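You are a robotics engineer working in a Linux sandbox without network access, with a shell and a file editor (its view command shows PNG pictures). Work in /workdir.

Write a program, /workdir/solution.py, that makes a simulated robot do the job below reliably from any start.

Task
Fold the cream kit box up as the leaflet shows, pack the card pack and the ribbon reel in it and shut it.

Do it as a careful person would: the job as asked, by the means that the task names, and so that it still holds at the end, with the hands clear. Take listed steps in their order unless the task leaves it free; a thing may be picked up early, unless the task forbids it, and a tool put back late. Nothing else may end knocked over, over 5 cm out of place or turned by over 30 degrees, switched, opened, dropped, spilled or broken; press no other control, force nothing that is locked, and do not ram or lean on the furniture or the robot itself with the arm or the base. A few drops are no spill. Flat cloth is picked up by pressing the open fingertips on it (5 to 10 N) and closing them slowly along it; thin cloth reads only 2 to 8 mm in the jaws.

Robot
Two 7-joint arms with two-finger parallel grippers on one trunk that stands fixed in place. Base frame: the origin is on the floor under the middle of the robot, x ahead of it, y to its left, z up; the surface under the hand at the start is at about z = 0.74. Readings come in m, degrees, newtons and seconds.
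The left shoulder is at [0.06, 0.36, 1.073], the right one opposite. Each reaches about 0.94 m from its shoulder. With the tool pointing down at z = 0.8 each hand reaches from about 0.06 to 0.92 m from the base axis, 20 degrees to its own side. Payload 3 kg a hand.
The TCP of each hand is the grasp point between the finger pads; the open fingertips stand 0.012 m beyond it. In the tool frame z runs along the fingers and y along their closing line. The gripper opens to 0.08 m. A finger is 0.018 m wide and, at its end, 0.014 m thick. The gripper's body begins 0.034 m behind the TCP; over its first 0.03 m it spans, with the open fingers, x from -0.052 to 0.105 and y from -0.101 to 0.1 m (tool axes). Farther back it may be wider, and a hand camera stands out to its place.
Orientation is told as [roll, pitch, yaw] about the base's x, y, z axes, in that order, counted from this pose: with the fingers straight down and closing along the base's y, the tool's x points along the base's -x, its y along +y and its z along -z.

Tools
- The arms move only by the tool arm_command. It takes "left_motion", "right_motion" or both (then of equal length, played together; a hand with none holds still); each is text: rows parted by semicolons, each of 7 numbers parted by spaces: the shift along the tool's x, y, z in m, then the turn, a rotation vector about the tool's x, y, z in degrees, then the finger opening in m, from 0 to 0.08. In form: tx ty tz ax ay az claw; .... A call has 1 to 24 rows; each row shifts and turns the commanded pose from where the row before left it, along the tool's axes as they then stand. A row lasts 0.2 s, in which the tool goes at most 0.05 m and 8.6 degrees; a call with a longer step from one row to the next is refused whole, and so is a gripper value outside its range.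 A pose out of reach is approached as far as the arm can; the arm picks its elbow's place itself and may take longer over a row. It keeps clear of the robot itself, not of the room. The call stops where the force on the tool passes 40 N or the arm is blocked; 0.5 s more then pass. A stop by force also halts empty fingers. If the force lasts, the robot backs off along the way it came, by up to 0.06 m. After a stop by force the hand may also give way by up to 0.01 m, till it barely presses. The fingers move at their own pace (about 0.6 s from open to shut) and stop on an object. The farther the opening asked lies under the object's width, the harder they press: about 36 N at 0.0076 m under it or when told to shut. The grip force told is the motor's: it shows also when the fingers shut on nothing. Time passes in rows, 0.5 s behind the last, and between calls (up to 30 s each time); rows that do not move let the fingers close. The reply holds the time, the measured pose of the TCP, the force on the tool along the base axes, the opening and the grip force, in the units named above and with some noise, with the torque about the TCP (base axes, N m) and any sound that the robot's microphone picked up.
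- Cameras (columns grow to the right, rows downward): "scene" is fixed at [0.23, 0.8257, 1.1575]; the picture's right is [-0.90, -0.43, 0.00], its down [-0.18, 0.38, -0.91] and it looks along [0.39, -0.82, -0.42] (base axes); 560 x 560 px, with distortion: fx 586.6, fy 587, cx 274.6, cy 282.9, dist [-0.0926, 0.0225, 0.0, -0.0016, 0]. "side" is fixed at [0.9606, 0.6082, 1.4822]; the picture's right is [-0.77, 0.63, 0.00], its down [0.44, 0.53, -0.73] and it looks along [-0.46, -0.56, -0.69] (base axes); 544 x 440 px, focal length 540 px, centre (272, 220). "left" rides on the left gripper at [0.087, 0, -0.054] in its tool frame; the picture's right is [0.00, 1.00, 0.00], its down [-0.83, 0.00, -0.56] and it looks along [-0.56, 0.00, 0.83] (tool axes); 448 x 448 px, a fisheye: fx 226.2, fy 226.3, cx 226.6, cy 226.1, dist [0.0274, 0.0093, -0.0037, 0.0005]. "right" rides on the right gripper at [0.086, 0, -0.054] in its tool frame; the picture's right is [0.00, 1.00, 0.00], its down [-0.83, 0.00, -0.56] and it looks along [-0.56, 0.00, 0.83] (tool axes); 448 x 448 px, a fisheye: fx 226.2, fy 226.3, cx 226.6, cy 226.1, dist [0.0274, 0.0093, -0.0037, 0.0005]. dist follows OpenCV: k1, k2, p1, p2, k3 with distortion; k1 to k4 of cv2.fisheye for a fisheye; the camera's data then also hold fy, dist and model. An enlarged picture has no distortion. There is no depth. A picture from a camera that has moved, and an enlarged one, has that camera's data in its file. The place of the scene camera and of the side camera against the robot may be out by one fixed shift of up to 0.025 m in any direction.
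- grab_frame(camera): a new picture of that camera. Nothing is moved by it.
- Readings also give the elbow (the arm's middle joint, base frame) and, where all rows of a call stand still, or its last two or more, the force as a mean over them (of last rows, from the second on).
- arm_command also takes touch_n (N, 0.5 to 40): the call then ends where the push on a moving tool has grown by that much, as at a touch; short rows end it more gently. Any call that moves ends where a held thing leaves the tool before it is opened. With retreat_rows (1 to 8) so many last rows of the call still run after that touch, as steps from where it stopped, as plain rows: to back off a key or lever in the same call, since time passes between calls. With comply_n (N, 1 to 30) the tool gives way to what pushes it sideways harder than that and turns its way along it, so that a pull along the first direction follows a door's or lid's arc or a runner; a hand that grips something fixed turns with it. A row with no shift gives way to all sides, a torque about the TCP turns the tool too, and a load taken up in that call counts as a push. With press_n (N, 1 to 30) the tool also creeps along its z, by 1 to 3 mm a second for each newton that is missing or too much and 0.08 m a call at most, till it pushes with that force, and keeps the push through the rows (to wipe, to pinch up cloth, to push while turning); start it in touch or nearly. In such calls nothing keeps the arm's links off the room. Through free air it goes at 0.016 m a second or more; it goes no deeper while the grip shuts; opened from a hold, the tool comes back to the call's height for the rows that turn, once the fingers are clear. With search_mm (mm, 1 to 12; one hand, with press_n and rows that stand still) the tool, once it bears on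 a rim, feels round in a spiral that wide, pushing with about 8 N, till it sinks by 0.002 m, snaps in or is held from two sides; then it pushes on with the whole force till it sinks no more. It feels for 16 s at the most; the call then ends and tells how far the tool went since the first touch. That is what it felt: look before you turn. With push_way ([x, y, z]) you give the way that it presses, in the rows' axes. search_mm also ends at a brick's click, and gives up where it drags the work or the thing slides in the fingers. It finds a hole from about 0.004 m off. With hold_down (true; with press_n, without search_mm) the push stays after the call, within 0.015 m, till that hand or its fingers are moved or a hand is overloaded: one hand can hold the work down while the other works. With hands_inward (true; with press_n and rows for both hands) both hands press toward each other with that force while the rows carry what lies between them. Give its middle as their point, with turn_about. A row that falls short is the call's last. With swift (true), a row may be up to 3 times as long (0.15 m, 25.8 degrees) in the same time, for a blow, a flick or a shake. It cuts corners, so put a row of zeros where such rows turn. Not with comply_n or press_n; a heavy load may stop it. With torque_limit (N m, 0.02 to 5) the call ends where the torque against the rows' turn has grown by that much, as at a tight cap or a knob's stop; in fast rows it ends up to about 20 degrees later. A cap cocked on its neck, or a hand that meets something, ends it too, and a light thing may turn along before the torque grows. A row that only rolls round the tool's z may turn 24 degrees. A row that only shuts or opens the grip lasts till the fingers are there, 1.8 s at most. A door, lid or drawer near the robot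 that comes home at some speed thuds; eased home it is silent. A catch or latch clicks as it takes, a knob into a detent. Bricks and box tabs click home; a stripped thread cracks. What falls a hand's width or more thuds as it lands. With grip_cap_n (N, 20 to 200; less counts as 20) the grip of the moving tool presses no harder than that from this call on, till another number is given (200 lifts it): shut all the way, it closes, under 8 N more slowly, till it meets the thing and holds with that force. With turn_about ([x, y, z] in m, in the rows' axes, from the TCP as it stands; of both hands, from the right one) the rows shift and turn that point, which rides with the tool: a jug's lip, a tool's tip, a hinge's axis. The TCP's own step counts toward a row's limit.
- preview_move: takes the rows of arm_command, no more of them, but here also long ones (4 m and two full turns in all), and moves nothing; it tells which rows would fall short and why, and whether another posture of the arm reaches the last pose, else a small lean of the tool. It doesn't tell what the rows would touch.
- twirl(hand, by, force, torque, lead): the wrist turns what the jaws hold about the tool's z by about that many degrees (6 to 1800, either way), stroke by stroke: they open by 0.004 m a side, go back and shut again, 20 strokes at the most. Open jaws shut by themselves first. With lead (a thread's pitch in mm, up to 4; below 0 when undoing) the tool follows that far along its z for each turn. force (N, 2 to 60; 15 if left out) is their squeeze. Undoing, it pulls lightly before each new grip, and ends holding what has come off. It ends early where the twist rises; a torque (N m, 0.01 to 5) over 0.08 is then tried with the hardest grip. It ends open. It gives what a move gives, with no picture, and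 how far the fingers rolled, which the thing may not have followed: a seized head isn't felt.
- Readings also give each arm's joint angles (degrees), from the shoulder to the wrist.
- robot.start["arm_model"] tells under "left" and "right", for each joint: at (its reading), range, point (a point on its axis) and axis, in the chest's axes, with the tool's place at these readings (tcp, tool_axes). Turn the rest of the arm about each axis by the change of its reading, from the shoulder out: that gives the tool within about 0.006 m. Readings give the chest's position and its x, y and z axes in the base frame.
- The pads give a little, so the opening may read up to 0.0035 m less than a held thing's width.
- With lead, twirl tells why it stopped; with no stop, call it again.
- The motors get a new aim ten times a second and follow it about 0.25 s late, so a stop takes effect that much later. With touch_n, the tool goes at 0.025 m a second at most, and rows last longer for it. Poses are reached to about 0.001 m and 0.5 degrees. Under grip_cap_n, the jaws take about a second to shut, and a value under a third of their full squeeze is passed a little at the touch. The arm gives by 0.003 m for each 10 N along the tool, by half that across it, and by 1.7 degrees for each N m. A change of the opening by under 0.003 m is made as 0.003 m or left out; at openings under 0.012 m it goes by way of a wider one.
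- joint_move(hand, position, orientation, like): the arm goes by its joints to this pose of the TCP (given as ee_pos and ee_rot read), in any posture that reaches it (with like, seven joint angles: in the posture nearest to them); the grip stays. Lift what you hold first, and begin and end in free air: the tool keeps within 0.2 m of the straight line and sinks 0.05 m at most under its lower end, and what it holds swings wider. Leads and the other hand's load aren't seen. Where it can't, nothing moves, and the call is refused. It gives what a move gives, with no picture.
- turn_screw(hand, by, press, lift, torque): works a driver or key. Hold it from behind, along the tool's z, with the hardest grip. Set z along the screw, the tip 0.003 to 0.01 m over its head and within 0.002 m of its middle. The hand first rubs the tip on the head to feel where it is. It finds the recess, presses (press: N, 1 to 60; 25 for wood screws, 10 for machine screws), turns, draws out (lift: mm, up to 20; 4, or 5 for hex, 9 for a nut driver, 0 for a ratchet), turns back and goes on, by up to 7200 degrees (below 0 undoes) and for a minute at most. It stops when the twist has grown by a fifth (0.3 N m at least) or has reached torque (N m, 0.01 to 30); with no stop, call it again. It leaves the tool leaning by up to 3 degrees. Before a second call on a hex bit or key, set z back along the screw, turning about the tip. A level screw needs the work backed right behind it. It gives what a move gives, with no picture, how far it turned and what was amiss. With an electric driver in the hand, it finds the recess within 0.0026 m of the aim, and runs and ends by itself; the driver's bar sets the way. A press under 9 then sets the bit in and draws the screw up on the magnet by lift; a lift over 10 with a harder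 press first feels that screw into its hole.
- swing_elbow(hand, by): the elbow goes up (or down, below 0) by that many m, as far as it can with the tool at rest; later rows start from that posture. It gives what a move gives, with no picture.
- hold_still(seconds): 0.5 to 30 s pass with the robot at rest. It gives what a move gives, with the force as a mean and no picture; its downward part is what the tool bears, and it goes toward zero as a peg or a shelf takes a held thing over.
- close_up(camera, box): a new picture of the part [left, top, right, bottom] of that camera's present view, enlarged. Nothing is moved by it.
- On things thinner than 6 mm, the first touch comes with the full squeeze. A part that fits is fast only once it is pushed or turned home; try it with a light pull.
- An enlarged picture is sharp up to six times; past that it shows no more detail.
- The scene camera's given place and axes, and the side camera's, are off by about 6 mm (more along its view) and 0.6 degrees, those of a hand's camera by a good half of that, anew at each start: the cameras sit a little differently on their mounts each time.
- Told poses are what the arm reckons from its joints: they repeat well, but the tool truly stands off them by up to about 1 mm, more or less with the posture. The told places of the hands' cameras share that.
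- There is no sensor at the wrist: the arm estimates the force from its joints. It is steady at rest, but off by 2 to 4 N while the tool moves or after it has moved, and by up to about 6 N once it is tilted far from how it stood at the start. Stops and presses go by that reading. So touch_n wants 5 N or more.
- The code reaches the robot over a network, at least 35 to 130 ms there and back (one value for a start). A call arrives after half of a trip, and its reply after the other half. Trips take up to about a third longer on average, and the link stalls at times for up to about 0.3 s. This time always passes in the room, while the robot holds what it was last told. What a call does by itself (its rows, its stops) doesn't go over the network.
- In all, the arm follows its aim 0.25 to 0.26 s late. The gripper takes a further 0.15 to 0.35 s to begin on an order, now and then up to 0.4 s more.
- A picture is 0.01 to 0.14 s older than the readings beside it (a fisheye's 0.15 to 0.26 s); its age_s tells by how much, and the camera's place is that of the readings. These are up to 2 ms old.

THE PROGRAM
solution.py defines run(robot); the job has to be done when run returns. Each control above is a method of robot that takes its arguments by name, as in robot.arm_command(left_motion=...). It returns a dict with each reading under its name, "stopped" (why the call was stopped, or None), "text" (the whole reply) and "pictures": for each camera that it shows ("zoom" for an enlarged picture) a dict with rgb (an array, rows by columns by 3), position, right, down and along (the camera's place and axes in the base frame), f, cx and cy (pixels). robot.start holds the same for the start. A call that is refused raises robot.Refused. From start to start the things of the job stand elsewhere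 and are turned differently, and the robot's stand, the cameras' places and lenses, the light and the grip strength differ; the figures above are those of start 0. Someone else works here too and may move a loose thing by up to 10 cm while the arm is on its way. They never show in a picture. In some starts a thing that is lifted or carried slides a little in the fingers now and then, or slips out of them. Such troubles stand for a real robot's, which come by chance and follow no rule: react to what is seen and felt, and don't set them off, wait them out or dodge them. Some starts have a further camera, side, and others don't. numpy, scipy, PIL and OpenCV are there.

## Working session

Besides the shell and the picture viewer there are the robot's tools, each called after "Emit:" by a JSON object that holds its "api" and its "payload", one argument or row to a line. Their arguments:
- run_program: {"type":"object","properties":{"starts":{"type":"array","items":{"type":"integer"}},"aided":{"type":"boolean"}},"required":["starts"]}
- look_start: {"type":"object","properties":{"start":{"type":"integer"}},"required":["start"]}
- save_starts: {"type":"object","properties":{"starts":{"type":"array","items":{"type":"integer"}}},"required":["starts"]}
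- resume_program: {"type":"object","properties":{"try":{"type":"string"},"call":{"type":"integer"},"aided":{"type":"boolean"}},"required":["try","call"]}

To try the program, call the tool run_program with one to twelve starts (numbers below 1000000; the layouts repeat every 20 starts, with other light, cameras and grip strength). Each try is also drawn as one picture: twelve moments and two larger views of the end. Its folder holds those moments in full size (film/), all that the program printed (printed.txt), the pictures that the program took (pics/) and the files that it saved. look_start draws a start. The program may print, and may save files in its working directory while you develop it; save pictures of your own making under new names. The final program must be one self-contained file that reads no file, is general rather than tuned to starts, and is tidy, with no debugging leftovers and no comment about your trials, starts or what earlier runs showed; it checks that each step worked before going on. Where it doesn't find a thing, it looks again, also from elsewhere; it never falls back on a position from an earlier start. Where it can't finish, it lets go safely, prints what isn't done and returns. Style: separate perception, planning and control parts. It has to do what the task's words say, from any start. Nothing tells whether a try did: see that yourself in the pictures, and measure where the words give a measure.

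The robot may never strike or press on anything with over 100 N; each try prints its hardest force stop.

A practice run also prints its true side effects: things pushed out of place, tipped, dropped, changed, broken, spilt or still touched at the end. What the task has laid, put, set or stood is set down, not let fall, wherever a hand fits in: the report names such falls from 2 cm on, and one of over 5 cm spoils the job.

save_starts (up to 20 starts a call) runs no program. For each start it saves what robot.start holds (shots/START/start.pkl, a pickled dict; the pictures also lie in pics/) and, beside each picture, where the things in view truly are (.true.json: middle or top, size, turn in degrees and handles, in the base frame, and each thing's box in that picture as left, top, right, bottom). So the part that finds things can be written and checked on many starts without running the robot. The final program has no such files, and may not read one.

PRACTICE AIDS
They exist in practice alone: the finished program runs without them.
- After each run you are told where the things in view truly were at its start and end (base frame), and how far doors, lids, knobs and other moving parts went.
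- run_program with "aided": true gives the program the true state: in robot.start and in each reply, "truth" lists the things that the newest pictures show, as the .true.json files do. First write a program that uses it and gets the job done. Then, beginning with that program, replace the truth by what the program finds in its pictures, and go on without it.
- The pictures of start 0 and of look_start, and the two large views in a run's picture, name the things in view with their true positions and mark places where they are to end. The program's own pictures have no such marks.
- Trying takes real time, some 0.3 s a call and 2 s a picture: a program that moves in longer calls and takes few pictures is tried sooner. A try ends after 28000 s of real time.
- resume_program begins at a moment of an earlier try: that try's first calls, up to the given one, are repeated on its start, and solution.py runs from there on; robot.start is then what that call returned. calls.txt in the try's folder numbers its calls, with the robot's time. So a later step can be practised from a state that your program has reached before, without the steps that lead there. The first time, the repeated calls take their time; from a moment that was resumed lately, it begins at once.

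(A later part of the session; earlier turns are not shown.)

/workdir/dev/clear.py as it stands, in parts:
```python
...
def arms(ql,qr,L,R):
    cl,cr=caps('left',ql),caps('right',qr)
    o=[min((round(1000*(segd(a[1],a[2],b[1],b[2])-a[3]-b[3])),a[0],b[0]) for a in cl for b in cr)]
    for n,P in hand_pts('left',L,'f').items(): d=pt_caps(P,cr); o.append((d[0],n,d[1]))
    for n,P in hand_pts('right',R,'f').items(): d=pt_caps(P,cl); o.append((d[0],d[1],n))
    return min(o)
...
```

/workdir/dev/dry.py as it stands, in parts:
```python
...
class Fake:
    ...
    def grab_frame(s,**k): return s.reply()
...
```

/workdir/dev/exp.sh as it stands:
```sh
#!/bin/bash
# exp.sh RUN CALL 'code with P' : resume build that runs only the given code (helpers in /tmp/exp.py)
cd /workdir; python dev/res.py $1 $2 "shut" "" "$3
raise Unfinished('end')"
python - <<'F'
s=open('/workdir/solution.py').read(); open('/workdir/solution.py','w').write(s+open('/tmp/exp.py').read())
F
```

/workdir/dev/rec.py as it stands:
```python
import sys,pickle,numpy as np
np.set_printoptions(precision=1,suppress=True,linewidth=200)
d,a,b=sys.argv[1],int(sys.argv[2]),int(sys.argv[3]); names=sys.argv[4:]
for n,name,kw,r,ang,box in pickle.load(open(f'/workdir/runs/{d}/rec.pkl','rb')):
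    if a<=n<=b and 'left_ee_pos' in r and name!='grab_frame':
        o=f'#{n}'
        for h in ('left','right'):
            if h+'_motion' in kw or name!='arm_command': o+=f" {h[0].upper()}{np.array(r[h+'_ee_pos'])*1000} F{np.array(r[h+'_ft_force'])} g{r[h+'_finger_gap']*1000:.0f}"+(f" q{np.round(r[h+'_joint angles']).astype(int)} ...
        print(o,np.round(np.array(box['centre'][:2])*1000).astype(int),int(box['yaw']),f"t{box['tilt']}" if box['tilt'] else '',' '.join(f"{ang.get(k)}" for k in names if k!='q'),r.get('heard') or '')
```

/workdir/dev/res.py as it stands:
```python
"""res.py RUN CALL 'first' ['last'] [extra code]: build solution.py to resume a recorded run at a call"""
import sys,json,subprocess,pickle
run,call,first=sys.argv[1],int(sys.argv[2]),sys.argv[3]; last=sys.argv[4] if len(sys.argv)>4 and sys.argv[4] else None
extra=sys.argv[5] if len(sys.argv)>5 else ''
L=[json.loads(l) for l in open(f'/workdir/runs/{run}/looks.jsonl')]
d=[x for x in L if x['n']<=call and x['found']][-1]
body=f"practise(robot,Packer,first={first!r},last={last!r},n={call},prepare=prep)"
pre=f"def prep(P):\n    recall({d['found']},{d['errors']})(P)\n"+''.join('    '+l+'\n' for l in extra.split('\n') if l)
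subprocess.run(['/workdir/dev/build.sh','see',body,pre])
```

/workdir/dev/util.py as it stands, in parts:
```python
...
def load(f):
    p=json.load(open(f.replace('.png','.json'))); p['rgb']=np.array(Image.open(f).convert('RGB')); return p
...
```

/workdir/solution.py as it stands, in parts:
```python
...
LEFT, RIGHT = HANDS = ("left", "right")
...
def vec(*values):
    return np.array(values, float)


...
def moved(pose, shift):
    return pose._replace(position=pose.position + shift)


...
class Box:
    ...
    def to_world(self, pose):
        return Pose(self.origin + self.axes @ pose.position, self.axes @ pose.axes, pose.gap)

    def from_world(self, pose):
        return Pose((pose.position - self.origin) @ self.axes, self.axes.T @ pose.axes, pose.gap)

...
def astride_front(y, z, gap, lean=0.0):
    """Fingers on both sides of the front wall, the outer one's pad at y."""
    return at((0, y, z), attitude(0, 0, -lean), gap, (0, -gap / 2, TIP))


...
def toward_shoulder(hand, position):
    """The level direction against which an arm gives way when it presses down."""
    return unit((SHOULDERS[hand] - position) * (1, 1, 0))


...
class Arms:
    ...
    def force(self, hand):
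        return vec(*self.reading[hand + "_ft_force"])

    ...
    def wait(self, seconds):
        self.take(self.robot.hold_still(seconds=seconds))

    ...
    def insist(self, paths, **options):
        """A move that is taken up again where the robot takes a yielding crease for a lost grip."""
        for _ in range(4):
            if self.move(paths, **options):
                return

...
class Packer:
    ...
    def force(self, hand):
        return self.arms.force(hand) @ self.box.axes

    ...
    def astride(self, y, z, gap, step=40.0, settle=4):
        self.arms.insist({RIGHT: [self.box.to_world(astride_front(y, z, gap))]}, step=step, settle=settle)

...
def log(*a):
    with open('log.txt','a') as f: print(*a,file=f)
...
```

```bash
cd /workdir; for s in 11:224 13:225 17:247 3:253 4:227; do a=${s%:*}; b=${s#*:}; echo "--- $a"; python dev/rec.py 068_start$a $((b+12)) $((b+34)) 'front wall' 'wall top' 'inner wall' | grep -v ' L\[' | cut -c1-120 | head -16; done
```

```text
--- 11
#236 R[538.9  32.3 813.7] F[-0.3 -2.4  1.7] g44 [540  90] -1  87.2 70.5 17.4 
#237 R[538.7  35.1 772.5] F[0.7 0.2 4. ] g44 [540  90] -1  89.7 97.6 44.3 
#238 R[538.8  36.  772.4] F[-3.8 -0.3  3.7] g35 [540  90] -1  89.5 97.4 49.0 
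#239 R[538.5  32.5 771.1] F[-0.5 -3.2  0.7] g23 [540  90] -1  89.1 97.0 62.4 
#240 R[538.4  31.5 773.4] F[-2.6  0.4  1.3] g20 [540  90] -1 t1 88.9 90.6 71.8 
#241 R[538.3  29.1 773.5] F[-0.2  0.5  5.6] g16 [540  89] -1  88.9 79.7 88.1 
#242 R[538.3  26.1 773.9] F[-2.  -3.   3.9] g9 [540  90] -1  89.9 72.5 107.7 
#244 R[538.7  26.2 773.8] F[-0.4 -2.  -0.4] g12 [540  90] -1  89.7 75.1 103.9 
#245 R[538.5  24.6 767.7] F[1.1 0.3 2.3] g12 [540  90] -1  89.7 79.3 101.0 
#246 R[538.4  24.7 766.4] F[1.2 1.7 3.4] g13 [540  90] -1  89.6 79.9 100.4 
#247 R[538.3  24.8 764.4] F[0.1 1.4 3.3] g13 [540  90] -1  89.6 80.6 99.7 click, click
#248 R[538.4  26.3 770.3] F[ 0.6 -0.7  0.3] g12 [540  90] -1 t2 89.6 80.5 99.1 
#249 R[538.5  26.  771.2] F[-1.1 -3.2  0.1] g80 [540  90] -1  89.5 80.4 98.7 
#250 R[538.6  49.9 770.3] F[ 0.7 -3.8 -0.6] g80 [540  90] -1  89.5 80.4 98.7 
#251 R[539.   50.3 855.9] F[-2.5 -2.1 -0.3] g80 [540  90] -1  89.5 80.4 98.7 
--- 13
#237 R[487.5  80.5 772.1] F[-0.8  2.   3.8] g44 [488 135] 0  90.2 16.4 126.3 
#238 R[487.1  82.9 771.2] F[-0.5  5.2  0.3] g35 [488 135] 0 t1 90.2 17.7 127.9 
#239 R[487.1  77.9 770.4] F[0.4 3.  0. ] g25 [488 135] 0  90.2 34.6 124.3 
#240 R[487.1  77.4 770.4] F[-0.8  4.2 -0.1] g25 [488 135] 0  90.3 34.5 124.9 
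#241 R[487.5  75.9 770.6] F[0.  4.6 0.8] g18 [488 135] 0  90.4 42.2 124.1 
#242 R[487.5  72.5 769.8] F[1.6 3.4 0.8] g13 [488 135] 0  90.4 54.4 120.6 
#243 R[487.6  72.5 771.1] F[0.8 3.8 1.1] g13 [488 135] 0 t1 90.4 54.3 120.8 
#244 R[487.4  71.5 769.3] F[0.9 5.8 1.6] g9 [488 135] 0  90.5 58.0 121.3 
#246 R[487.3  72.  769.3] F[1.6 2.6 1.1] g12 [488 135] 0  90.4 57.3 119.2 
#247 R[487.5  70.2 767. ] F[0.7 4.6 1.7] g12 [488 135] 0  90.6 58.3 120.8 
#248 R[487.9  70.1 766. ] F[0.6 3.9 2.9] g12 [488 135] 0  90.5 58.9 120.4 
#249 R[487.7  70.  764.9] F[-1.2  5.4  5.9] g12 [488 135] 0  90.5 59.3 120.1 
#250 R[487.9  69.9 764.8] F[-0.5  7.   9.2] g12 [488 135] 0 t1 90.5 59.8 119.7 
#251 R[488.   69.9 764.7] F[-1.   6.7 12.6] g12 [488 135] 0 t1 90.5 60.3 119.2 
#252 R[488.   69.9 764.6] F[-1.1  7.6 16.7] g12 [488 135] 0 t1 90.4 61.3 118.3 
#253 R[488.   69.9 764.4] F[ 0.3  8.  19.8] g12 [488 135] 0 t1 90.3 63.1 116.6 
--- 17
#259 R[448.5 -83.3 791.2] F[ 0.4 -0.6  2.2] g44 [452  97] -1  44.3 23.8 6.4 
#260 R[451.5  39.4 812.7] F[ 2.  -2.4  2.1] g44 [452  97] -1  88.8 71.2 16.3 
#261 R[450.4  41.4 772.1] F[-0.5  1.1  4.9] g44 [452  97] -1  90.5 98.1 45.7 
#262 R[450.   43.3 771.1] F[-1.6  1.2  1.3] g34 [452  97] -1  90.4 97.9 49.9 
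#263 R[450.1  40.4 770. ] F[ 0.7  3.7 -1.5] g25 [452  97] -1  89.8 97.6 60.6 
#264 R[450.3  39.1 770.7] F[ 2.4  7.1 -0.1] g21 [452  97] -1  88.9 92.4 69.2 
#265 R[450.   37.5 771.7] F[0.5 7.5 0.7] g19 [452  96] -1  88.8 85.6 79.1 
#266 R[449.9  35.7 771.7] F[-1.7  4.4  4. ] g15 [452  96] -1  89.0 76.3 93.6 
#268 R[449.8  34.3 771.5] F[ 0.  -3.6  0.8] g13 [452  96] -1  89.6 69.9 105.5 
#269 R[450.2  34.1 770.7] F[-1.7  1.9  1.5] g13 [452  96] -1  89.6 69.9 105.5 
#270 R[450.4  33.6 769.5] F[-2.3  4.9  4.5] g13 [452  96] -1  89.6 69.9 105.6 
#271 R[450.3  33.4 768.7] F[0.6 6.2 5. ] g14 [452  96] -1  89.6 69.9 105.7 
#272 R[450.2  33.4 766.9] F[-0.5  7.4  6.1] g14 [452  96] -1  89.6 69.9 105.8 
#273 R[449.5  33.2 764.4] F[1.5 8.1 6.8] g14 [452  96] -1  89.6 69.9 105.9 
#274 R[449.4  33.2 763.9] F[2.5 8.1 8.2] g14 [452  96] -1  89.6 69.9 106.0 
#275 R[449.5  33.3 763.9] F[ 0.7  8.4 13.5] g14 [452  96] -1  89.6 70.0 106.1 
--- 3
#265 R[473.   62.9 813.1] F[ 0.4 -1.9  5.3] g44 [468 121] 3  90.5 15.8 76.8 
#266 R[473.4  66.9 773.7] F[2.  2.7 7.2] g44 [468 121] 3  89.8 21.9 121.3 
#267 R[472.9  68.2 771.9] F[1.2 2.9 3.1] g35 [468 121] 3  90.1 22.9 124.5 
#268 R[472.4  65.8 771.1] F[0.1 5.9 0.5] g25 [468 121] 3  90.4 31.3 124.8 
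#269 R[472.5  62.6 770.4] F[ 1.   5.4 -0.2] g18 [468 121] 3  90.4 42.4 123.2 
#270 R[472.7  60.2 770.2] F[-0.2  6.   0.1] g13 [468 121] 3  90.5 51.3 122.2 
#271 R[472.4  58.1 769.1] F[ 1.   6.6 -0.1] g9 [468 121] 3  90.5 57.9 121.4 
#273 R[472.2  58.5 768.9] F[ 1.3  3.1 -0.4] g12 [468 121] 3  90.4 56.8 119.9 
#274 R[472.7  57.  768. ] F[-0.6  4.9  2.1] g12 [468 121] 3  90.5 58.1 120.6 
#275 R[472.9  56.7 766. ] F[-0.7  4.3  2.4] g12 [468 121] 3  90.5 59.0 120.3 
#276 R[472.9  56.7 764.9] F[0.1 4.7 5.1] g12 [468 121] 3  90.5 59.4 120.0 
#277 R[472.9  56.7 764.8] F[0.8 6.2 8.1] g12 [468 121] 3  90.5 59.8 119.6 
#278 R[473.   56.6 764.7] F[-0.8  6.7 11.9] g12 [468 121] 3  90.5 60.4 119.1 
#279 R[473.   56.6 764.5] F[ 0.8  7.2 15. ] g12 [468 121] 3 t1 90.4 61.8 117.8 
#280 R[472.9  56.6 764.5] F[ 0.8  8.4 18.8] g12 [468 121] 3 t1 90.3 63.7 116.0 
#281 R[472.9  56.6 764. ] F[ 2.3  9.1 21.5] g12 [468 121] 3 t1 90.0 69.0 111.0 
--- 4
#239 R[484.6  42.7 771.4] F[1.  2.7 1.3] g44 [486  97] 0  88.3 92.9 51.0 
#240 R[484.4  43.  770.9] F[-0.1  3.6  0.2] g35 [486  97] 0  88.5 93.3 55.5 
#241 R[484.5  40.6 770.7] F[-1.7  3.7  0.2] g24 [486  97] 0  89.6 97.0 60.8 
#242 R[484.7  38.9 771.8] F[-0.8  3.4  1. ] g21 [486  97] 0  88.9 91.8 70.0 
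#243 R[484.6  37.3 771.8] F[-0.8  6.   0.9] g18 [486  97] 0  88.8 83.8 81.9 
#244 R[484.7  35.5 772.7] F[-1.6  4.1  5.3] g14 [486  97] 0  89.1 74.5 96.7 
#246 R[484.6  33.  772.5] F[ 0.9  0.1 -1.1] g12 [486  97] 0  89.8 69.7 108.0 
#247 R[485.   32.9 767.7] F[-0.3  1.9  1.3] g13 [486  97] 0  89.8 69.7 107.9 
#248 R[484.7  32.5 766.4] F[0.9 3.  2.9] g13 [486  97] 0  89.8 69.8 107.9 
#249 R[485.   32.7 764.6] F[1.5 3.7 3.4] g13 [486  97] 0  89.8 69.8 108.0 
#250 R[485.1  32.8 764.5] F[-0.2  2.3  9. ] g13 [486  97] 0  89.8 69.8 108.0 
#251 R[485.1  32.8 764.5] F[ 0.8  4.  12.4] g13 [486  97] 0  89.8 69.8 108.0 
#252 R[485.1  32.7 764.4] F[ 1.7  5.8 15.6] g13 [486  97] 0  89.8 69.8 108.0 
#253 R[485.1  32.7 764.4] F[ 0.3  4.7 20.2] g13 [486  97] 0  89.8 69.9 107.9 
#254 R[485.2  32.6 764.4] F[ 1.4  6.1 23.7] g13 [486  97] 0  89.8 69.9 107.9 
#255 R[485.2  32.6 764.3] F[ 2.4  6.1 27.2] g13 [486  97] 0  89.8 69.9 107.9 
```

```bash
cd /workdir; python dev/rec.py 068_start4 255 290 'front wall' 'wall top' 'inner wall' | grep -v ' L\[' | cut -c1-120 | head -24;  echo; python dev/rec.py 068_start17 275 300 'front wall' 'wall top' 'inner wall' | grep -v ' L\[' | cut -c1-120 | head -24; python - <<'F'
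import pickle
for n,name,kw,r,ang,box in pickle.load(open('/workdir/runs/068_start2/rec.pkl','rb')):
    if n in (241,245,246,248,258): print(n,r['right_ee_rot'],r['right_ft_torque'],box)
F
```

```text
#255 R[485.2  32.6 764.3] F[ 2.4  6.1 27.2] g13 [486  97] 0  89.8 69.9 107.9 
#256 R[485.2  32.6 764.3] F[ 2.4  6.1 27.1] g13 [486  97] 0  89.8 69.9 107.9 
#257 R[485.1  32.7 764.3] F[ 1.5  5.4 29.5] g13 [486  97] 0  89.8 70.0 107.9 
#258 R[485.1  32.6 764.3] F[ 1.5  5.3 29.5] g13 [486  97] 0  89.8 70.0 107.9 
#259 R[485.1  32.6 764.3] F[ 1.6  5.3 29.5] g13 [486  97] 0  89.8 70.0 107.9 
#260 R[485.1  32.6 764.3] F[ 1.6  5.4 29.5] g13 [486  97] 0  89.8 70.0 107.9 
#261 R[484.   33.7 769.4] F[ 1.4  0.2 -0.3] g12 [486  97] 0 t1 89.8 69.7 108.1 
#262 R[484.7  33.2 770. ] F[ 2.9  1.4 -0.3] g9 [486  97] 0  89.9 72.3 107.8 
#264 R[484.5  32.9 768.8] F[ 1.7 -0.3 -0.5] g12 [486  97] 0  89.7 73.9 105.0 
#265 R[484.5  31.7 767.2] F[1.7 1.1 0.7] g13 [486  97] 0  89.7 76.2 103.8 
#266 R[484.5  31.3 764.7] F[1.8 2.  1. ] g13 [486  97] 0  89.7 78.0 102.3 
#267 R[484.7  31.6 763.4] F[1.1 2.4 2.5] g13 [486  97] 0  89.6 80.2 100.2 click, click
#268 R[484.7  33.7 769.5] F[ 0.8 -0.3 -1.4] g12 [486  97] 0  89.6 80.0 99.1 
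#269 R[484.7  34.2 769.3] F[ 0.4  0.6 -1.4] g80 [486  97] 0  89.6 80.0 99.1 
#270 R[484.6  57.4 769.1] F[ 0.9  0.4 -0.8] g80 [486  97] 0  89.6 80.0 99.1 
#271 R[484.5  57.6 855.6] F[ 1.6 -1.  -1.3] g80 [486  97] 0  89.5 80.0 99.1 
#282 R[454.1  59.  902.3] F[ 1.7 -1.8 -1.7] g80 [485  98] 0  89.5 80.0 99.1 
#283 R[424.6 245.7 862.5] F[ 1.5 -0.4 -0.7] g58 [485  98] 0  None 80.0 99.1 
#285 R[425.5 244.9 825. ] F[ 2.3 -0.1 -2.2] g58 [485  98] 0  None 80.0 99.1 
#286 R[425.2 245.7 770.5] F[ 0.3  1.2 -1. ] g58 [485  98] 0  None 80.0 99.1 
#287 R[425.6 245.9 764.9] F[ 0.9  0.5 -1.2] g58 [485  98] 0  None 80.0 99.1 
#288 R[425.3 245.5 762. ] F[ 1.7 -0.2  7.2] g58 [485  98] 0  None 80.0 99.1 
#289 R[425.4 245.4 761.1] F[ 1.5 -4.9 24.4] g57 [485  98] 0  None 80.0 99.1 

#275 R[449.5  33.3 763.9] F[ 0.7  8.4 13.5] g14 [452  96] -1  89.6 70.0 106.1 
#276 R[449.5  33.3 763.9] F[ 1.8  8.4 17.4] g14 [452  96] -1  89.6 70.1 106.1 
#277 R[449.5  33.3 763.8] F[ 0.4  7.  22.1] g13 [452  96] -1  89.6 70.1 106.1 
#278 R[449.5  33.3 763.8] F[ 1.5  6.7 26. ] g13 [452  96] -1  89.6 70.2 106.2 
#279 R[449.5  33.3 763.8] F[ 0.7  6.  28.6] g13 [452  96] -1  89.6 70.2 106.2 
#280 R[449.5  33.3 763.8] F[ 0.7  5.8 28.5] g13 [452  96] -1  89.6 70.2 106.2 
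#281 R[449.5  33.3 763.8] F[ 0.6  5.8 28.6] g13 [452  96] -1  89.6 70.2 106.3 
#282 R[449.4  33.3 763.7] F[ 0.6  5.8 28.5] g13 [452  96] -1  89.6 70.2 106.3 
#283 R[449.4  33.3 763.8] F[ 1.6  4.3 26.7] g13 [452  96] -1  89.7 70.2 106.4 
#284 R[449.3  34.1 770.3] F[-1.1  1.7 -2.5] g13 [452  96] -1 t2 89.7 69.8 106.7 
#285 R[449.4  34.2 770.1] F[-1.4  1.8 -1.5] g10 [452  96] -1 t2 89.8 69.7 108.1 
#287 R[449.5  34.  769.8] F[-1.1  1.7 -3. ] g10 [452  96] -1 t2 89.8 69.5 108.9 
#288 R[449.8  31.1 766.9] F[-0.9  2.4 -1.7] g13 [452  96] -1  89.8 74.4 105.8 
#289 R[450.1  31.  765.8] F[-0.1  2.4  0.7] g13 [452  96] -1  89.7 77.5 102.8 
#290 R[450.3  31.  764.3] F[0.1 3.1 1.2] g13 [452  96] -1  89.7 79.0 101.4 
#291 R[450.8  30.6 763. ] F[0.6 4.9 3.2] g14 [452  96] -1  89.6 80.1 100.3 
#292 R[450.9  30.8 762.9] F[-1.8  2.9  9.3] g13 [452  96] -1  89.6 80.2 100.1 click, click
#293 R[450.3  32.5 770.1] F[ 0.9  1.2 -1.8] g13 [452  96] -1 t2 89.6 80.2 100.1 
#294 R[450.5  33.3 770.2] F[-0.3 -0.7 -0.2] g80 [452  96] -1  89.6 80.0 99.1 
#295 R[450.5  56.9 769.6] F[-0.2 -2.8 -0.5] g80 [452  96] -1  89.6 80.0 99.1 
#296 R[450.6  56.8 856.1] F[-0.9 -1.1 -1.7] g80 [452  96] -1  89.6 80.0 99.1 
241 [0.0, -0.1, -1.7] [0.2, -0.02, 0.12] {'name': 'cream kit box', 'centre': [0.439, 0.096, 0.741], 'size': [0.173, 0.133, 0.003], 'yaw': -1.0, 'tilt': 0, 'foot_top_z': [0.74, 0.743], 'n': 241}
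245 [0.7, -0.3, -1.3] [0.37, 0.05, 0.12] {'name': 'cream kit box', 'centre': [0.439, 0.096, 0.742], 'size': [0.173, 0.133, 0.003], 'yaw': -1.0, 'tilt': 0, 'foot_top_z': [0.74, 0.743], 'n': 245}
246 [0.0, -0.1, -1.2] [-0.01, -0.04, 0.09] {'name': 'cream kit box', 'centre': [0.439, 0.096, 0.742], 'size': [0.173, 0.133, 0.003], 'yaw': -1.0, 'tilt': 0, 'foot_top_z': [0.74, 0.743], 'n': 246}
248 [0.0, 0.0, -1.2] [0.0, 0.11, 0.03] {'name': 'cream kit box', 'centre': [0.439, 0.096, 0.742], 'size': [0.173, 0.133, 0.003], 'yaw': -1.0, 'tilt': 0, 'foot_top_z': [0.74, 0.743], 'n': 248}
258 [0.8, -0.5, -1.6] [0.02, 0.21, -0.02] {'name': 'cream kit box', 'centre': [0.439, 0.096, 0.742], 'size': [0.173, 0.133, 0.003], 'yaw': -1.0, 'tilt': 0, 'foot_top_z': [0.74, 0.744], 'n': 258}
```

```bash
cd /workdir; cat > /tmp/exp.py <<'F'
def state(P,tag):
    REC.grab_frame(camera='right'); T=REC.T; h=P.box.from_world(P.arms.pose(RIGHT))
    log(tag,[T[k]['now'] for k in ('front wall','wall top','inner wall')],h.position,'gap',round(h.gap,1),'grip',REC.last['right_gripper_force'],'F',P.arms.force(RIGHT),'clicks',P.arms.clicks)
def pinchpress(P,tare,gap,y,push=3,first=True):
    if first:
        P.astride(-68,18,7); P.arms.wait(6); state(P,'pinch')
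    P.astride(y,18,gap); state(P,'eased')
    pose=astride_front(y,15,gap); inward=toward_shoulder(RIGHT,P.box.origin)@P.box.axes
    for _ in range(14):
        P.arms.insist({RIGHT:[P.box.to_world(pose)]},settle=3); state(P,'  p')
        if P.arms.clicks>=2: break
        missing=vec(0,push,29)-(P.force(RIGHT)-tare)
        shift=np.clip(-missing*(0.08,0.15,0.28),(-0.7,-0.7,-2.2),0.7)
        pose=moved(pose,shift-0.4*shift[2]*inward*(missing[2]<25))
    P.astride(-71.5,18,14); state(P,'off')
F
dev/exp.sh 068_start2 245 'P.holder=LEFT; P.arms.aim[RIGHT]=P.box.to_world(astride_front(-69.5,19,12.5))
pinchpress(P,vec(1.4,-1.3,-1.2),10,-69.5)'; tail -25 solution.py | head -12
```

```text
        P.eyes.errors={h:vec(*e) for h,e in errors.items()}; P.box=Box(*run_looks); P.goal=P.box.place; P.eyes.views()
    return prepare
def prep(P):
    recall([438.35398584509045, 97.67484292205674, -1.474410350594786, {'front wall': 47.87220038594955, 'wall top': 0.0, 'inner wall': 32.361385064343416, 'back wall': 0.0, 'lid': 0.0, 'flap': 0.0, 'near side': 86.85268651371837, 'near front ear': 85.35763337539993, 'near back ear': 84.9935074947481, 'near wing': 0.0, 'far side': 90.60897623377177, 'far front ear': 85.34542991350656, 'far back ear': 84.5056670013501, 'far wing': 0.0}],{'left': [-0.2519621608664565, -2.2847882785485623, -5.942213676911485, 0.007054544949318656, -0.006390010613880938, 0.25385533612895095], 'right': [0.4384071708496207, -1.7496870469889185, 1.6502371475451372, 0.16194673447981128, 0.08928864498883922, 0.18735224605805156]})(P)
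    P.holder=LEFT; P.arms.aim[RIGHT]=P.box.to_world(astride_front(-69.5,19,12.5))
    pinchpress(P,vec(1.4,-1.3,-1.2),10,-69.5)
    raise Unfinished('end')

def run(robot):
    practise(robot,Packer,first='shut',last=None,n=245,prepare=prep)
def state(P,tag):
    REC.grab_frame(camera='right'); T=REC.T; h=P.box.from_world(P.arms.pose(RIGHT))
```

Emit:
{"api": "resume_program", "payload": {
  "try": "068_start2",
  "call": 245,
  "aided": true
}}

```text
start 2: the program ran to its end; ended at 569 s after 38 calls; force stops 0; side effects: kitbox inner is still touched; kitbox lid is still touched; picture: runs/072_start2/film.png
truly, at the start (base frame, m): cream kit box middle [0.471, 0.112, 0.741], turned 1.0 degrees; card pack middle [0.551, -0.203, 0.756], turned 91.0 degrees; cream kit box inside top [0.471, 0.114, 0.743], turned 1.0 degrees; ribbon reel middle [0.421, -0.198, 0.756], turned 88.0 degrees; leaflet middle [0.712, 0.125, 0.873], turned -90.0 degrees; cream kit box right back ear middle [0.583, 0.206, 0.741], turned to 0.0 degrees (shut 90.0, open 0.0); goods board middle [0.481, -0.2, 0.744], turned 88.0 degrees; cream kit box right lid wing middle [0.571, 0.298, 0.741], turned to 0.0 degrees (shut 90.0, open 0.0); cream kit box right side middle [0.584, 0.114, 0.741], turned to -0.0 degrees (shut 90.0, open 0.0); cream kit box inner wall middle [0.472, -0.04, 0.741], turned to -0.0 degrees (shut 90.0, open 0.0); cream kit box back wall middle [0.47, 0.206, 0.741], turned to -0.0 degrees (shut 90.0, open 0.0); cream kit box lid middle [0.469, 0.294, 0.741], turned to -0.0 degrees (shut 90.0, open 0.0); cream kit box wall top middle [0.472, -0.011, 0.741], turned to -0.0 degrees (shut 90.0, open 0.0); cream kit box front wall middle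 [0.472, 0.019, 0.741], turned to -0.0 degrees (shut 90.0, open 0.0); cream kit box lid flap middle [0.468, 0.377, 0.741], turned to 0.0 degrees (shut 90.0, open 0.0); cream kit box right front ear middle [0.585, 0.021, 0.741], turned to -0.0 degrees (shut 90.0, open 0.0)
truly, at the end (base frame, m): cream kit box middle [0.439, 0.096, 0.744], turned -1.0 degrees; card pack middle [0.551, -0.203, 0.756], turned 91.0 degrees; cream kit box inside top [0.439, 0.098, 0.746], turned -1.0 degrees; ribbon reel middle [0.421, -0.198, 0.756], turned 88.0 degrees; cream kit box front wall middle [0.437, 0.03, 0.773], turned to 89.6 degrees (shut 90.0, open 0.0); cream kit box inner wall middle [0.437, 0.039, 0.775], turned to 106.3 degrees (shut 90.0, open 0.0); cream kit box wall top middle [0.437, 0.034, 0.8], turned to 69.1 degrees (shut 90.0, open 0.0); cream kit box lid middle [0.442, 0.277, 0.741], turned to 1.3 degrees (shut 90.0, open 0.0); cream kit box left front ear middle [0.379, 0.035, 0.774], turned to 89.6 degrees (shut 90.0, open 0.0); cream kit box right front ear middle [0.495, 0.032, 0.774], turned to 89.6 degrees (shut 90.0, open 0.0); cream kit box back wall middle [0.44, 0.189, 0.742], turned to 0.3 degrees (shut 90.0, open 0.0); cream kit box left back ear middle [0.382, 0.164, 0.77], turned to 84.8 degrees (shut 90.0, open 0.0); cream kit box right back ear middle [0.498, 0.162, 0.77], turned to 84.5 degrees (shut 90.0, open 0.0); cream kit box left lid wing middle [0.34, 0.282, 0.742], turned to 0.4 degrees (shut 90.0, open 0.0); cream kit box left side middle [0.351, 0.098, 0.771], turned to 88.3 degrees (shut 90.0, open 0.0); cream kit box right lid wing middle [0.544, 0.278, 0.742], turned to 0.3 degrees (shut 90.0, open 0.0)
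truly, parts that move: cream kit box right back ear turns from 90 (shut) to 0 (open) degrees: 0 at the start, -18.6 to 143.2 on the way, 84.5 at the end; cream kit box right lid wing turns from 90 (shut) to 0 (open) degrees: 0 at the start, 0 to 0.4 on the way, 0.3 at the end; cream kit box right side turns from 90 (shut) to 0 (open) degrees: -0 at the start, -0 to 144.5 on the way, 88.3 at the end; cream kit box inner wall turns from 90 (shut) to 0 (open) degrees: -0 at the start, -0 to 109.1 on the way, 106.3 at the end; cream kit box back wall turns from 90 (shut) to 0 (open) degrees: -0 at the start, -0.8 to 0.5 on the way, 0.3 at the end; cream kit box lid turns from 90 (shut) to 0 (open) degrees: -0 at the start, -0.2 to 1.3 on the way, 1.3 at the end; cream kit box wall top turns from 90 (shut) to 0 (open) degrees: -0 at the start, -0.1 to 88.3 on the way, 69.1 at the end; cream kit box front wall turns from 90 (shut) to 0 (open) degrees: -0 at the start, -0.2 to 90.5 on the way, 89.6 at the end
```

```bash
cd /workdir; cat runs/072_start2/log.txt | cut -c1-160
```

```text
pinch [89.9, 72.0, 108.1] [  0.2 -64.9  31.9] gap 9.3 grip 12.8 F [-2.8 -1.8  8.6] clicks 0
eased [89.8, 69.5, 108.7] [  0.1 -64.6  32.1] gap 10.2 grip 5.4 F [0.8 2.2 0.9] clicks 0
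  p [89.9, 69.5, 108.8] [  0.2 -64.5  29.3] gap 10.2 grip 5.0 F [-0.1 -1.7  7.9] clicks 0
  p [89.9, 69.5, 108.8] [  0.  -64.5  27.3] gap 10.2 grip 5.3 F [ 1.3 -0.6  7.9] clicks 0
  p [89.9, 69.5, 108.9] [ -0.3 -64.6  25.7] gap 10.2 grip 5.3 F [2.3 3.6 7.6] clicks 0
  p [89.9, 69.5, 109.0] [ -0.6 -64.5  23.9] gap 10.2 grip 5.5 F [2.2 2.9 8.7] clicks 0
  p [89.9, 69.5, 109.0] [ -0.6 -64.5  23.8] gap 10.2 grip 5.5 F [ 3.7  3.6 12.9] clicks 0
  p [89.9, 69.5, 109.1] [ -0.6 -64.5  23.8] gap 10.2 grip 5.1 F [ 2.2  2.1 17.9] clicks 0
  p [89.9, 69.5, 109.1] [ -0.6 -64.5  23.6] gap 10.2 grip 5.4 F [ 3.2  2.6 21.5] clicks 0
  p [89.9, 69.5, 109.1] [ -0.5 -64.5  23.6] gap 10.2 grip 4.8 F [ 1.4  1.1 26.4] clicks 0
  p [89.9, 69.5, 109.1] [ -0.5 -64.6  23.6] gap 10.2 grip 5.1 F [ 2.2  4.3 25.6] clicks 0
  p [89.9, 69.5, 109.1] [ -0.6 -64.6  23.6] gap 10.2 grip 5.2 F [ 2.9  2.1 28.5] clicks 0
  p [89.9, 69.5, 109.1] [ -0.6 -64.6  23.6] gap 10.2 grip 5.0 F [ 0.5  0.2 29.3] clicks 0
  p [89.9, 69.5, 109.1] [ -0.6 -64.6  23.6] gap 10.2 grip 5.4 F [ 0.4  0.2 29.4] clicks 0
  p [89.9, 69.5, 109.1] [ -0.6 -64.6  23.6] gap 10.2 grip 5.4 F [-0.3  2.2 26.5] clicks 0
  p [89.9, 69.5, 109.1] [ -0.6 -64.6  23.6] gap 10.2 grip 5.0 F [ 3.4  2.7 25.9] clicks 0
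off [89.6, 69.1, 106.3] [ -0.7 -63.8  29.6] gap 14.4 grip 0.5 F [-0.7  2.2 -0.6] clicks 0
FAIL #282 Unfinished('end') ['prep:1750'] 
   (438.6,96.4,-1.1) FW=90 WT=69 IW=106 ns=88 nfe=90 nbe=85 fs=88 ffe=90 fbe=84 
   [7.6, 21.9, 4.5, 146.4, 79.0, 28.3, 24.2] [69.0, 33.7, -20.1, 125.2, 26.8, 25.1, 29.0] [1.7, -4.9, 26.6] [-0.7, 2.2, -0.6]
```

```bash
cd /workdir; dev/exp.sh 068_start2 245 'P.holder=LEFT; P.arms.aim[RIGHT]=P.box.to_world(astride_front(-69.5,19,12.5))
pinchpress(P,vec(1.4,-1.3,-1.2),7,-68.5,push=2)'
```

```text
(no output)
```

Emit:
{"api": "resume_program", "payload": {
  "try": "068_start2",
  "call": 245,
  "aided": true
}}

```text
start 2: the program ran to its end; ended at 556 s after 22 calls; force stops 0; side effects: kitbox lid is still touched; picture: runs/073_start2/film.png
truly, at the start (base frame, m): cream kit box middle [0.471, 0.112, 0.741], turned 1.0 degrees; card pack middle [0.551, -0.203, 0.756], turned 91.0 degrees; cream kit box inside top [0.471, 0.114, 0.743], turned 1.0 degrees; ribbon reel middle [0.421, -0.198, 0.756], turned 88.0 degrees; leaflet middle [0.712, 0.125, 0.873], turned -90.0 degrees; cream kit box right back ear middle [0.583, 0.206, 0.741], turned to 0.0 degrees (shut 90.0, open 0.0); goods board middle [0.481, -0.2, 0.744], turned 88.0 degrees; cream kit box right lid wing middle [0.571, 0.298, 0.741], turned to 0.0 degrees (shut 90.0, open 0.0); cream kit box right side middle [0.584, 0.114, 0.741], turned to -0.0 degrees (shut 90.0, open 0.0); cream kit box inner wall middle [0.472, -0.04, 0.741], turned to -0.0 degrees (shut 90.0, open 0.0); cream kit box back wall middle [0.47, 0.206, 0.741], turned to -0.0 degrees (shut 90.0, open 0.0); cream kit box lid middle [0.469, 0.294, 0.741], turned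 to -0.0 degrees (shut 90.0, open 0.0); cream kit box wall top middle [0.472, -0.011, 0.741], turned to -0.0 degrees (shut 90.0, open 0.0); cream kit box front wall middle [0.472, 0.019, 0.741], turned to -0.0 degrees (shut 90.0, open 0.0); cream kit box lid flap middle [0.468, 0.377, 0.741], turned to 0.0 degrees (shut 90.0, open 0.0); cream kit box right front ear middle [0.585, 0.021, 0.741], turned to -0.0 degrees (shut 90.0, open 0.0)
truly, at the end (base frame, m): cream kit box middle [0.439, 0.096, 0.742], turned -1.0 degrees; card pack middle [0.551, -0.203, 0.756], turned 91.0 degrees; cream kit box inside top [0.439, 0.098, 0.743], turned -1.0 degrees; ribbon reel middle [0.421, -0.198, 0.756], turned 88.0 degrees; cream kit box inner wall middle [0.437, 0.036, 0.77], turned to 99.7 degrees (shut 90.0, open 0.0); cream kit box front wall middle [0.437, 0.029, 0.768], turned to 89.6 degrees (shut 90.0, open 0.0); cream kit box wall top middle [0.437, 0.032, 0.795], turned to 79.4 degrees (shut 90.0, open 0.0); cream kit box lid middle [0.442, 0.277, 0.741], turned to 0.5 degrees (shut 90.0, open 0.0); cream kit box left front ear middle [0.38, 0.034, 0.769], turned to 89.6 degrees (shut 90.0, open 0.0); cream kit box back wall middle [0.44, 0.189, 0.742], turned to -0.7 degrees (shut 90.0, open 0.0); cream kit box left back ear middle [0.382, 0.163, 0.769], turned to 84.8 degrees (shut 90.0, open 0.0); cream kit box right back ear middle [0.498, 0.161, 0.769], turned to 84.5 degrees (shut 90.0, open 0.0); cream kit box left lid wing middle [0.34, 0.282, 0.742], turned to 0.4 degrees (shut 90.0, open 0.0); cream kit box left side middle [0.352, 0.098, 0.768], turned to 88.7 degrees (shut 90.0, open 0.0); cream kit box right side middle [0.526, 0.094, 0.768],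 turned to 88.7 degrees (shut 90.0, open 0.0); cream kit box right lid wing middle [0.544, 0.278, 0.742], turned to 0.3 degrees (shut 90.0, open 0.0)
truly, parts that move: cream kit box right back ear turns from 90 (shut) to 0 (open) degrees: 0 at the start, 0 to 84.6 on the way, 84.5 at the end; cream kit box right lid wing turns from 90 (shut) to 0 (open) degrees: 0 at the start, 0 to 0.3 on the way, 0.3 at the end; cream kit box right side turns from 90 (shut) to 0 (open) degrees: -0 at the start, -0 to 88.7 on the way, 88.7 at the end; cream kit box inner wall turns from 90 (shut) to 0 (open) degrees: -0 at the start, -0 to 108.3 on the way, 99.7 at the end; cream kit box back wall turns from 90 (shut) to 0 (open) degrees: -0 at the start, -0.8 to -0 on the way, -0.7 at the end; cream kit box lid turns from 90 (shut) to 0 (open) degrees: -0 at the start, -0 to 0.6 on the way, 0.5 at the end; cream kit box wall top turns from 90 (shut) to 0 (open) degrees: -0 at the start, -0 to 80.2 on the way, 79.4 at the end; cream kit box front wall turns from 90 (shut) to 0 (open) degrees: -0 at the start, -0 to 89.9 on the way, 89.6 at the end
```

```bash
cd /workdir; cat runs/073_start2/log.txt | cut -c1-160
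```

```text
pinch [89.9, 72.0, 108.1] [  0.  -65.   31.8] gap 9.3 grip 12.5 F [-2.8 -1.8  8.6] clicks 0
eased [89.9, 72.1, 108.1] [  0.1 -65.   31.8] gap 9.3 grip 12.7 F [-2.7 -1.7  8.6] clicks 0
  p [89.9, 72.5, 107.6] [  0.1 -65.   31.7] gap 9.3 grip 12.6 F [-2.9 -1.6 13.3] clicks 0
  p [89.8, 76.0, 104.3] [  0.4 -64.9  31.1] gap 9.3 grip 13.1 F [-1.3 -0.9 15.8] clicks 0
  p [89.7, 77.8, 102.5] [  0.2 -65.1  28.7] gap 9.3 grip 12.2 F [ 0.7  0.4 16. ] clicks 0
  p [89.7, 78.8, 101.6] [ -0.2 -65.1  26.6] gap 9.3 grip 12.8 F [ 2.6  1.7 16.8] clicks 0
  p [89.7, 79.6, 100.8] [ -0.7 -65.   24.7] gap 9.3 grip 13.2 F [ 2.2  3.6 16.6] clicks 0
   #263 ! heard: click, click
  p [89.6, 80.2, 100.2] [ -0.9 -65.1  23.4] gap 9.3 grip 13.1 F [ 3.1  5.1 16.9] clicks 2
off [89.6, 79.4, 99.7] [  0.3 -64.1  29.6] gap 14.4 grip 0.0 F [-0.2  0.   0.3] clicks 2
FAIL #266 Unfinished('end') ['prep:1750'] 
   (438.6,96.2,-1.2) FW=90 WT=79 IW=100 ns=89 nfe=90 nbe=85 fs=89 fbe=84 
   [7.6, 21.9, 4.5, 146.4, 79.0, 28.3, 24.2] [70.5, 34.1, -21.5, 125.1, 28.5, 25.4, 27.7] [1.9, -4.5, 26.9] [-0.2, 0.0, 0.3]
```

```bash
cd /workdir; python dev/rec.py 068_start13 225 227 | cut -c1-100;  dev/exp.sh 068_start13 243 'P.holder=LEFT; P.arms.aim[RIGHT]=P.box.to_world(astride_front(-69.5,19,12.5))
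pinchpress(P,vec(0,-1,0),7,-68.5,push=2)'
```

```text
#226 R[488.8 -34.5 877.3] F[-2.8  0.5 -0.4] g80 [489 135] 0   
#227 L[486.4 355.8 901.7] F[-0.8  1.  -1.1] g80 [489 135] 0   
```

Emit:
{"api": "resume_program", "payload": {
  "try": "068_start13",
  "call": 243,
  "aided": true
}}

```text
start 13: the program ran to its end; ended at 554 s after 38 calls; force stops 0; side effects: kitbox inner is still touched; kitbox lid is still touched; picture: runs/074_start13/film.png
truly, at the start (base frame, m): cream kit box middle [0.459, 0.169, 0.741], turned -3.0 degrees; card pack middle [0.414, -0.151, 0.756], turned -111.0 degrees; cream kit box inside top [0.459, 0.171, 0.743], turned -3.0 degrees; ribbon reel middle [0.533, -0.204, 0.756], turned -114.0 degrees; cream kit box back wall middle [0.465, 0.262, 0.741], turned to -0.0 degrees (shut 90.0, open 0.0); cream kit box right back ear middle [0.578, 0.255, 0.741], turned to 0.0 degrees (shut 90.0, open 0.0); cream kit box right side middle [0.572, 0.162, 0.741], turned to -0.0 degrees (shut 90.0, open 0.0); goods board middle [0.478, -0.18, 0.744], turned -114.0 degrees; cream kit box lid middle [0.47, 0.35, 0.741], turned to -0.0 degrees (shut 90.0, open 0.0); cream kit box right lid wing middle [0.572, 0.347, 0.741], turned to 0.0 degrees (shut 90.0, open 0.0); cream kit box front wall middle [0.454, 0.076, 0.741], turned to -0.0 degrees (shut 90.0, open 0.0); cream kit box right front ear middle [0.566, 0.07, 0.741], turned to -0.0 degrees (shut 90.0, open 0.0); cream kit box left back ear middle [0.352, 0.268, 0.741], turned to 0.0 degrees (shut 90.0, open 0.0); cream kit box left side middle [0.346, 0.176, 0.741], turned to -0.0 degrees (shut 90.0, open 0.0); cream kit box wall top middle [0.452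, 0.046, 0.741], turned to -0.0 degrees (shut 90.0, open 0.0); cream kit box left lid wing middle [0.369, 0.359, 0.741], turned to 0.0 degrees (shut 90.0, open 0.0)
truly, at the end (base frame, m): cream kit box middle [0.488, 0.135, 0.743], turned 0.0 degrees; card pack middle [0.414, -0.151, 0.756], turned -111.0 degrees; cream kit box inside top [0.488, 0.137, 0.745], turned 0.0 degrees; ribbon reel middle [0.533, -0.204, 0.756], turned -114.0 degrees; cream kit box front wall middle [0.489, 0.069, 0.771], turned to 90.4 degrees (shut 90.0, open 0.0); cream kit box inner wall middle [0.489, 0.076, 0.775], turned to 119.2 degrees (shut 90.0, open 0.0); cream kit box wall top middle [0.489, 0.073, 0.799], turned to 58.0 degrees (shut 90.0, open 0.0); cream kit box lid middle [0.487, 0.316, 0.741], turned to 1.4 degrees (shut 90.0, open 0.0); cream kit box left front ear middle [0.43, 0.072, 0.772], turned to 89.9 degrees (shut 90.0, open 0.0); cream kit box right front ear middle [0.547, 0.072, 0.772], turned to 89.9 degrees (shut 90.0, open 0.0); cream kit box back wall middle [0.488, 0.228, 0.742], turned to -0.7 degrees (shut 90.0, open 0.0); cream kit box left back ear middle [0.43, 0.201, 0.77], turned to 85.6 degrees (shut 90.0, open 0.0); cream kit box right back ear middle [0.546, 0.202, 0.77], turned to 83.3 degrees (shut 90.0, open 0.0); cream kit box left lid wing middle [0.386, 0.319, 0.742], turned to 0.3 degrees (shut 90.0, open 0.0); cream kit box left side middle [0.401, 0.135, 0.77], turned to 88.0 degrees (shut 90.0, open 0.0); cream kit box right lid wing middle [0.589, 0.32, 0.742], turned to 0.2 degrees (shut 90.0, open 0.0)
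truly, parts that move: cream kit box back wall turns from 90 (shut) to 0 (open) degrees: -0 at the start, -2.8 to 0.3 on the way, -0.7 at the end; cream kit box right back ear turns from 90 (shut) to 0 (open) degrees: 0 at the start, -17.8 to 142.8 on the way, 83.3 at the end; cream kit box right side turns from 90 (shut) to 0 (open) degrees: -0 at the start, -0 to 144.2 on the way, 88 at the end; cream kit box lid turns from 90 (shut) to 0 (open) degrees: -0 at the start, -0.2 to 2.8 on the way, 1.4 at the end; cream kit box right lid wing turns from 90 (shut) to 0 (open) degrees: 0 at the start, 0 to 0.2 on the way, 0.2 at the end; cream kit box front wall turns from 90 (shut) to 0 (open) degrees: -0 at the start, -0.2 to 90.5 on the way, 90.4 at the end; cream kit box right front ear turns from 90 (shut) to 0 (open) degrees: -0 at the start, -17.6 to 143.5 on the way, 89.9 at the end; cream kit box left back ear turns from 90 (shut) to 0 (open) degrees: 0 at the start, -24.6 to 145 on the way, 85.6 at the end
```

```bash
cd /workdir; cat runs/074_start13/log.txt | cut -c1-160
```

```text
pinch [90.5, 58.9, 120.5] [ -0.4 -63.8  29.4] gap 8.8 grip 25.2 F [0.7 6.  1.6] clicks 0
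eased [90.5, 58.9, 120.5] [ -0.4 -63.8  29.4] gap 8.8 grip 25.4 F [0.7 5.9 1.6] clicks 0
  p [90.5, 59.3, 120.1] [ -0.4 -64.   26.9] gap 8.8 grip 25.2 F [-0.1  4.7  1.9] clicks 0
  p [90.5, 59.4, 120.1] [ -0.4 -64.   26.8] gap 8.8 grip 25.6 F [-0.9  2.   5.1] clicks 0
  p [90.5, 59.4, 120.0] [ -0.4 -63.9  26.8] gap 8.8 grip 25.3 F [-2.3  0.5  9.6] clicks 0
  p [90.5, 59.6, 119.9] [ -0.4 -64.   26.8] gap 8.8 grip 25.3 F [-2.   1.8 15.1] clicks 0
  p [90.5, 59.8, 119.7] [ -0.4 -63.9  26.8] gap 8.8 grip 25.1 F [-0.9  1.7 18.6] clicks 0
  p [90.5, 60.0, 119.5] [ -0.4 -63.9  26.7] gap 8.8 grip 25.8 F [ 0.2  1.8 22.1] clicks 0
  p [90.5, 60.3, 119.3] [ -0.4 -64.   26.7] gap 8.8 grip 25.4 F [ 1.5  3.8 25.2] clicks 0
  p [90.5, 60.5, 119.0] [ -0.4 -63.9  26.6] gap 8.8 grip 25.0 F [ 0.7  3.1 27.5] clicks 0
  p [90.4, 60.6, 118.9] [ -0.4 -63.9  26.6] gap 8.8 grip 25.4 F [ 0.5  3.  27.5] clicks 0
  p [90.4, 60.8, 118.8] [ -0.4 -63.9  26.6] gap 8.8 grip 25.8 F [ 0.   0.1 30.1] clicks 0
  p [90.4, 60.9, 118.7] [ -0.4 -63.9  26.5] gap 8.8 grip 25.4 F [-0.1  0.  30.2] clicks 0
  p [90.4, 60.9, 118.6] [ -0.4 -63.9  26.5] gap 8.8 grip 25.9 F [ 0.7  0.7 28. ] clicks 0
  p [90.4, 61.0, 118.6] [ -0.4 -63.9  26.5] gap 8.8 grip 25.8 F [ 0.5  0.9 28.1] clicks 0
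  p [90.4, 61.0, 118.6] [ -0.4 -63.9  26.5] gap 8.8 grip 25.0 F [-0.1  0.  30.4] clicks 0
off [90.4, 58.0, 119.2] [ -0.5 -64.6  29.6] gap 14.0 grip 1.1 F [-0.9  3.8  0.6] clicks 0
FAIL #280 Unfinished('end') ['prep:1750'] 
   (488.5,135.2,0.2) FW=90 WT=58 IW=119 ns=88 nfe=90 nbe=86 fs=88 ffe=90 fbe=83 
   [-9.0, 25.4, 13.9, 141.0, 65.5, 26.9, 31.5] [60.7, 39.4, -15.0, 112.1, 19.6, 30.8, 31.5] [-0.8, -2.6, 25.2] [-0.9, 3.8, 0.6]
```

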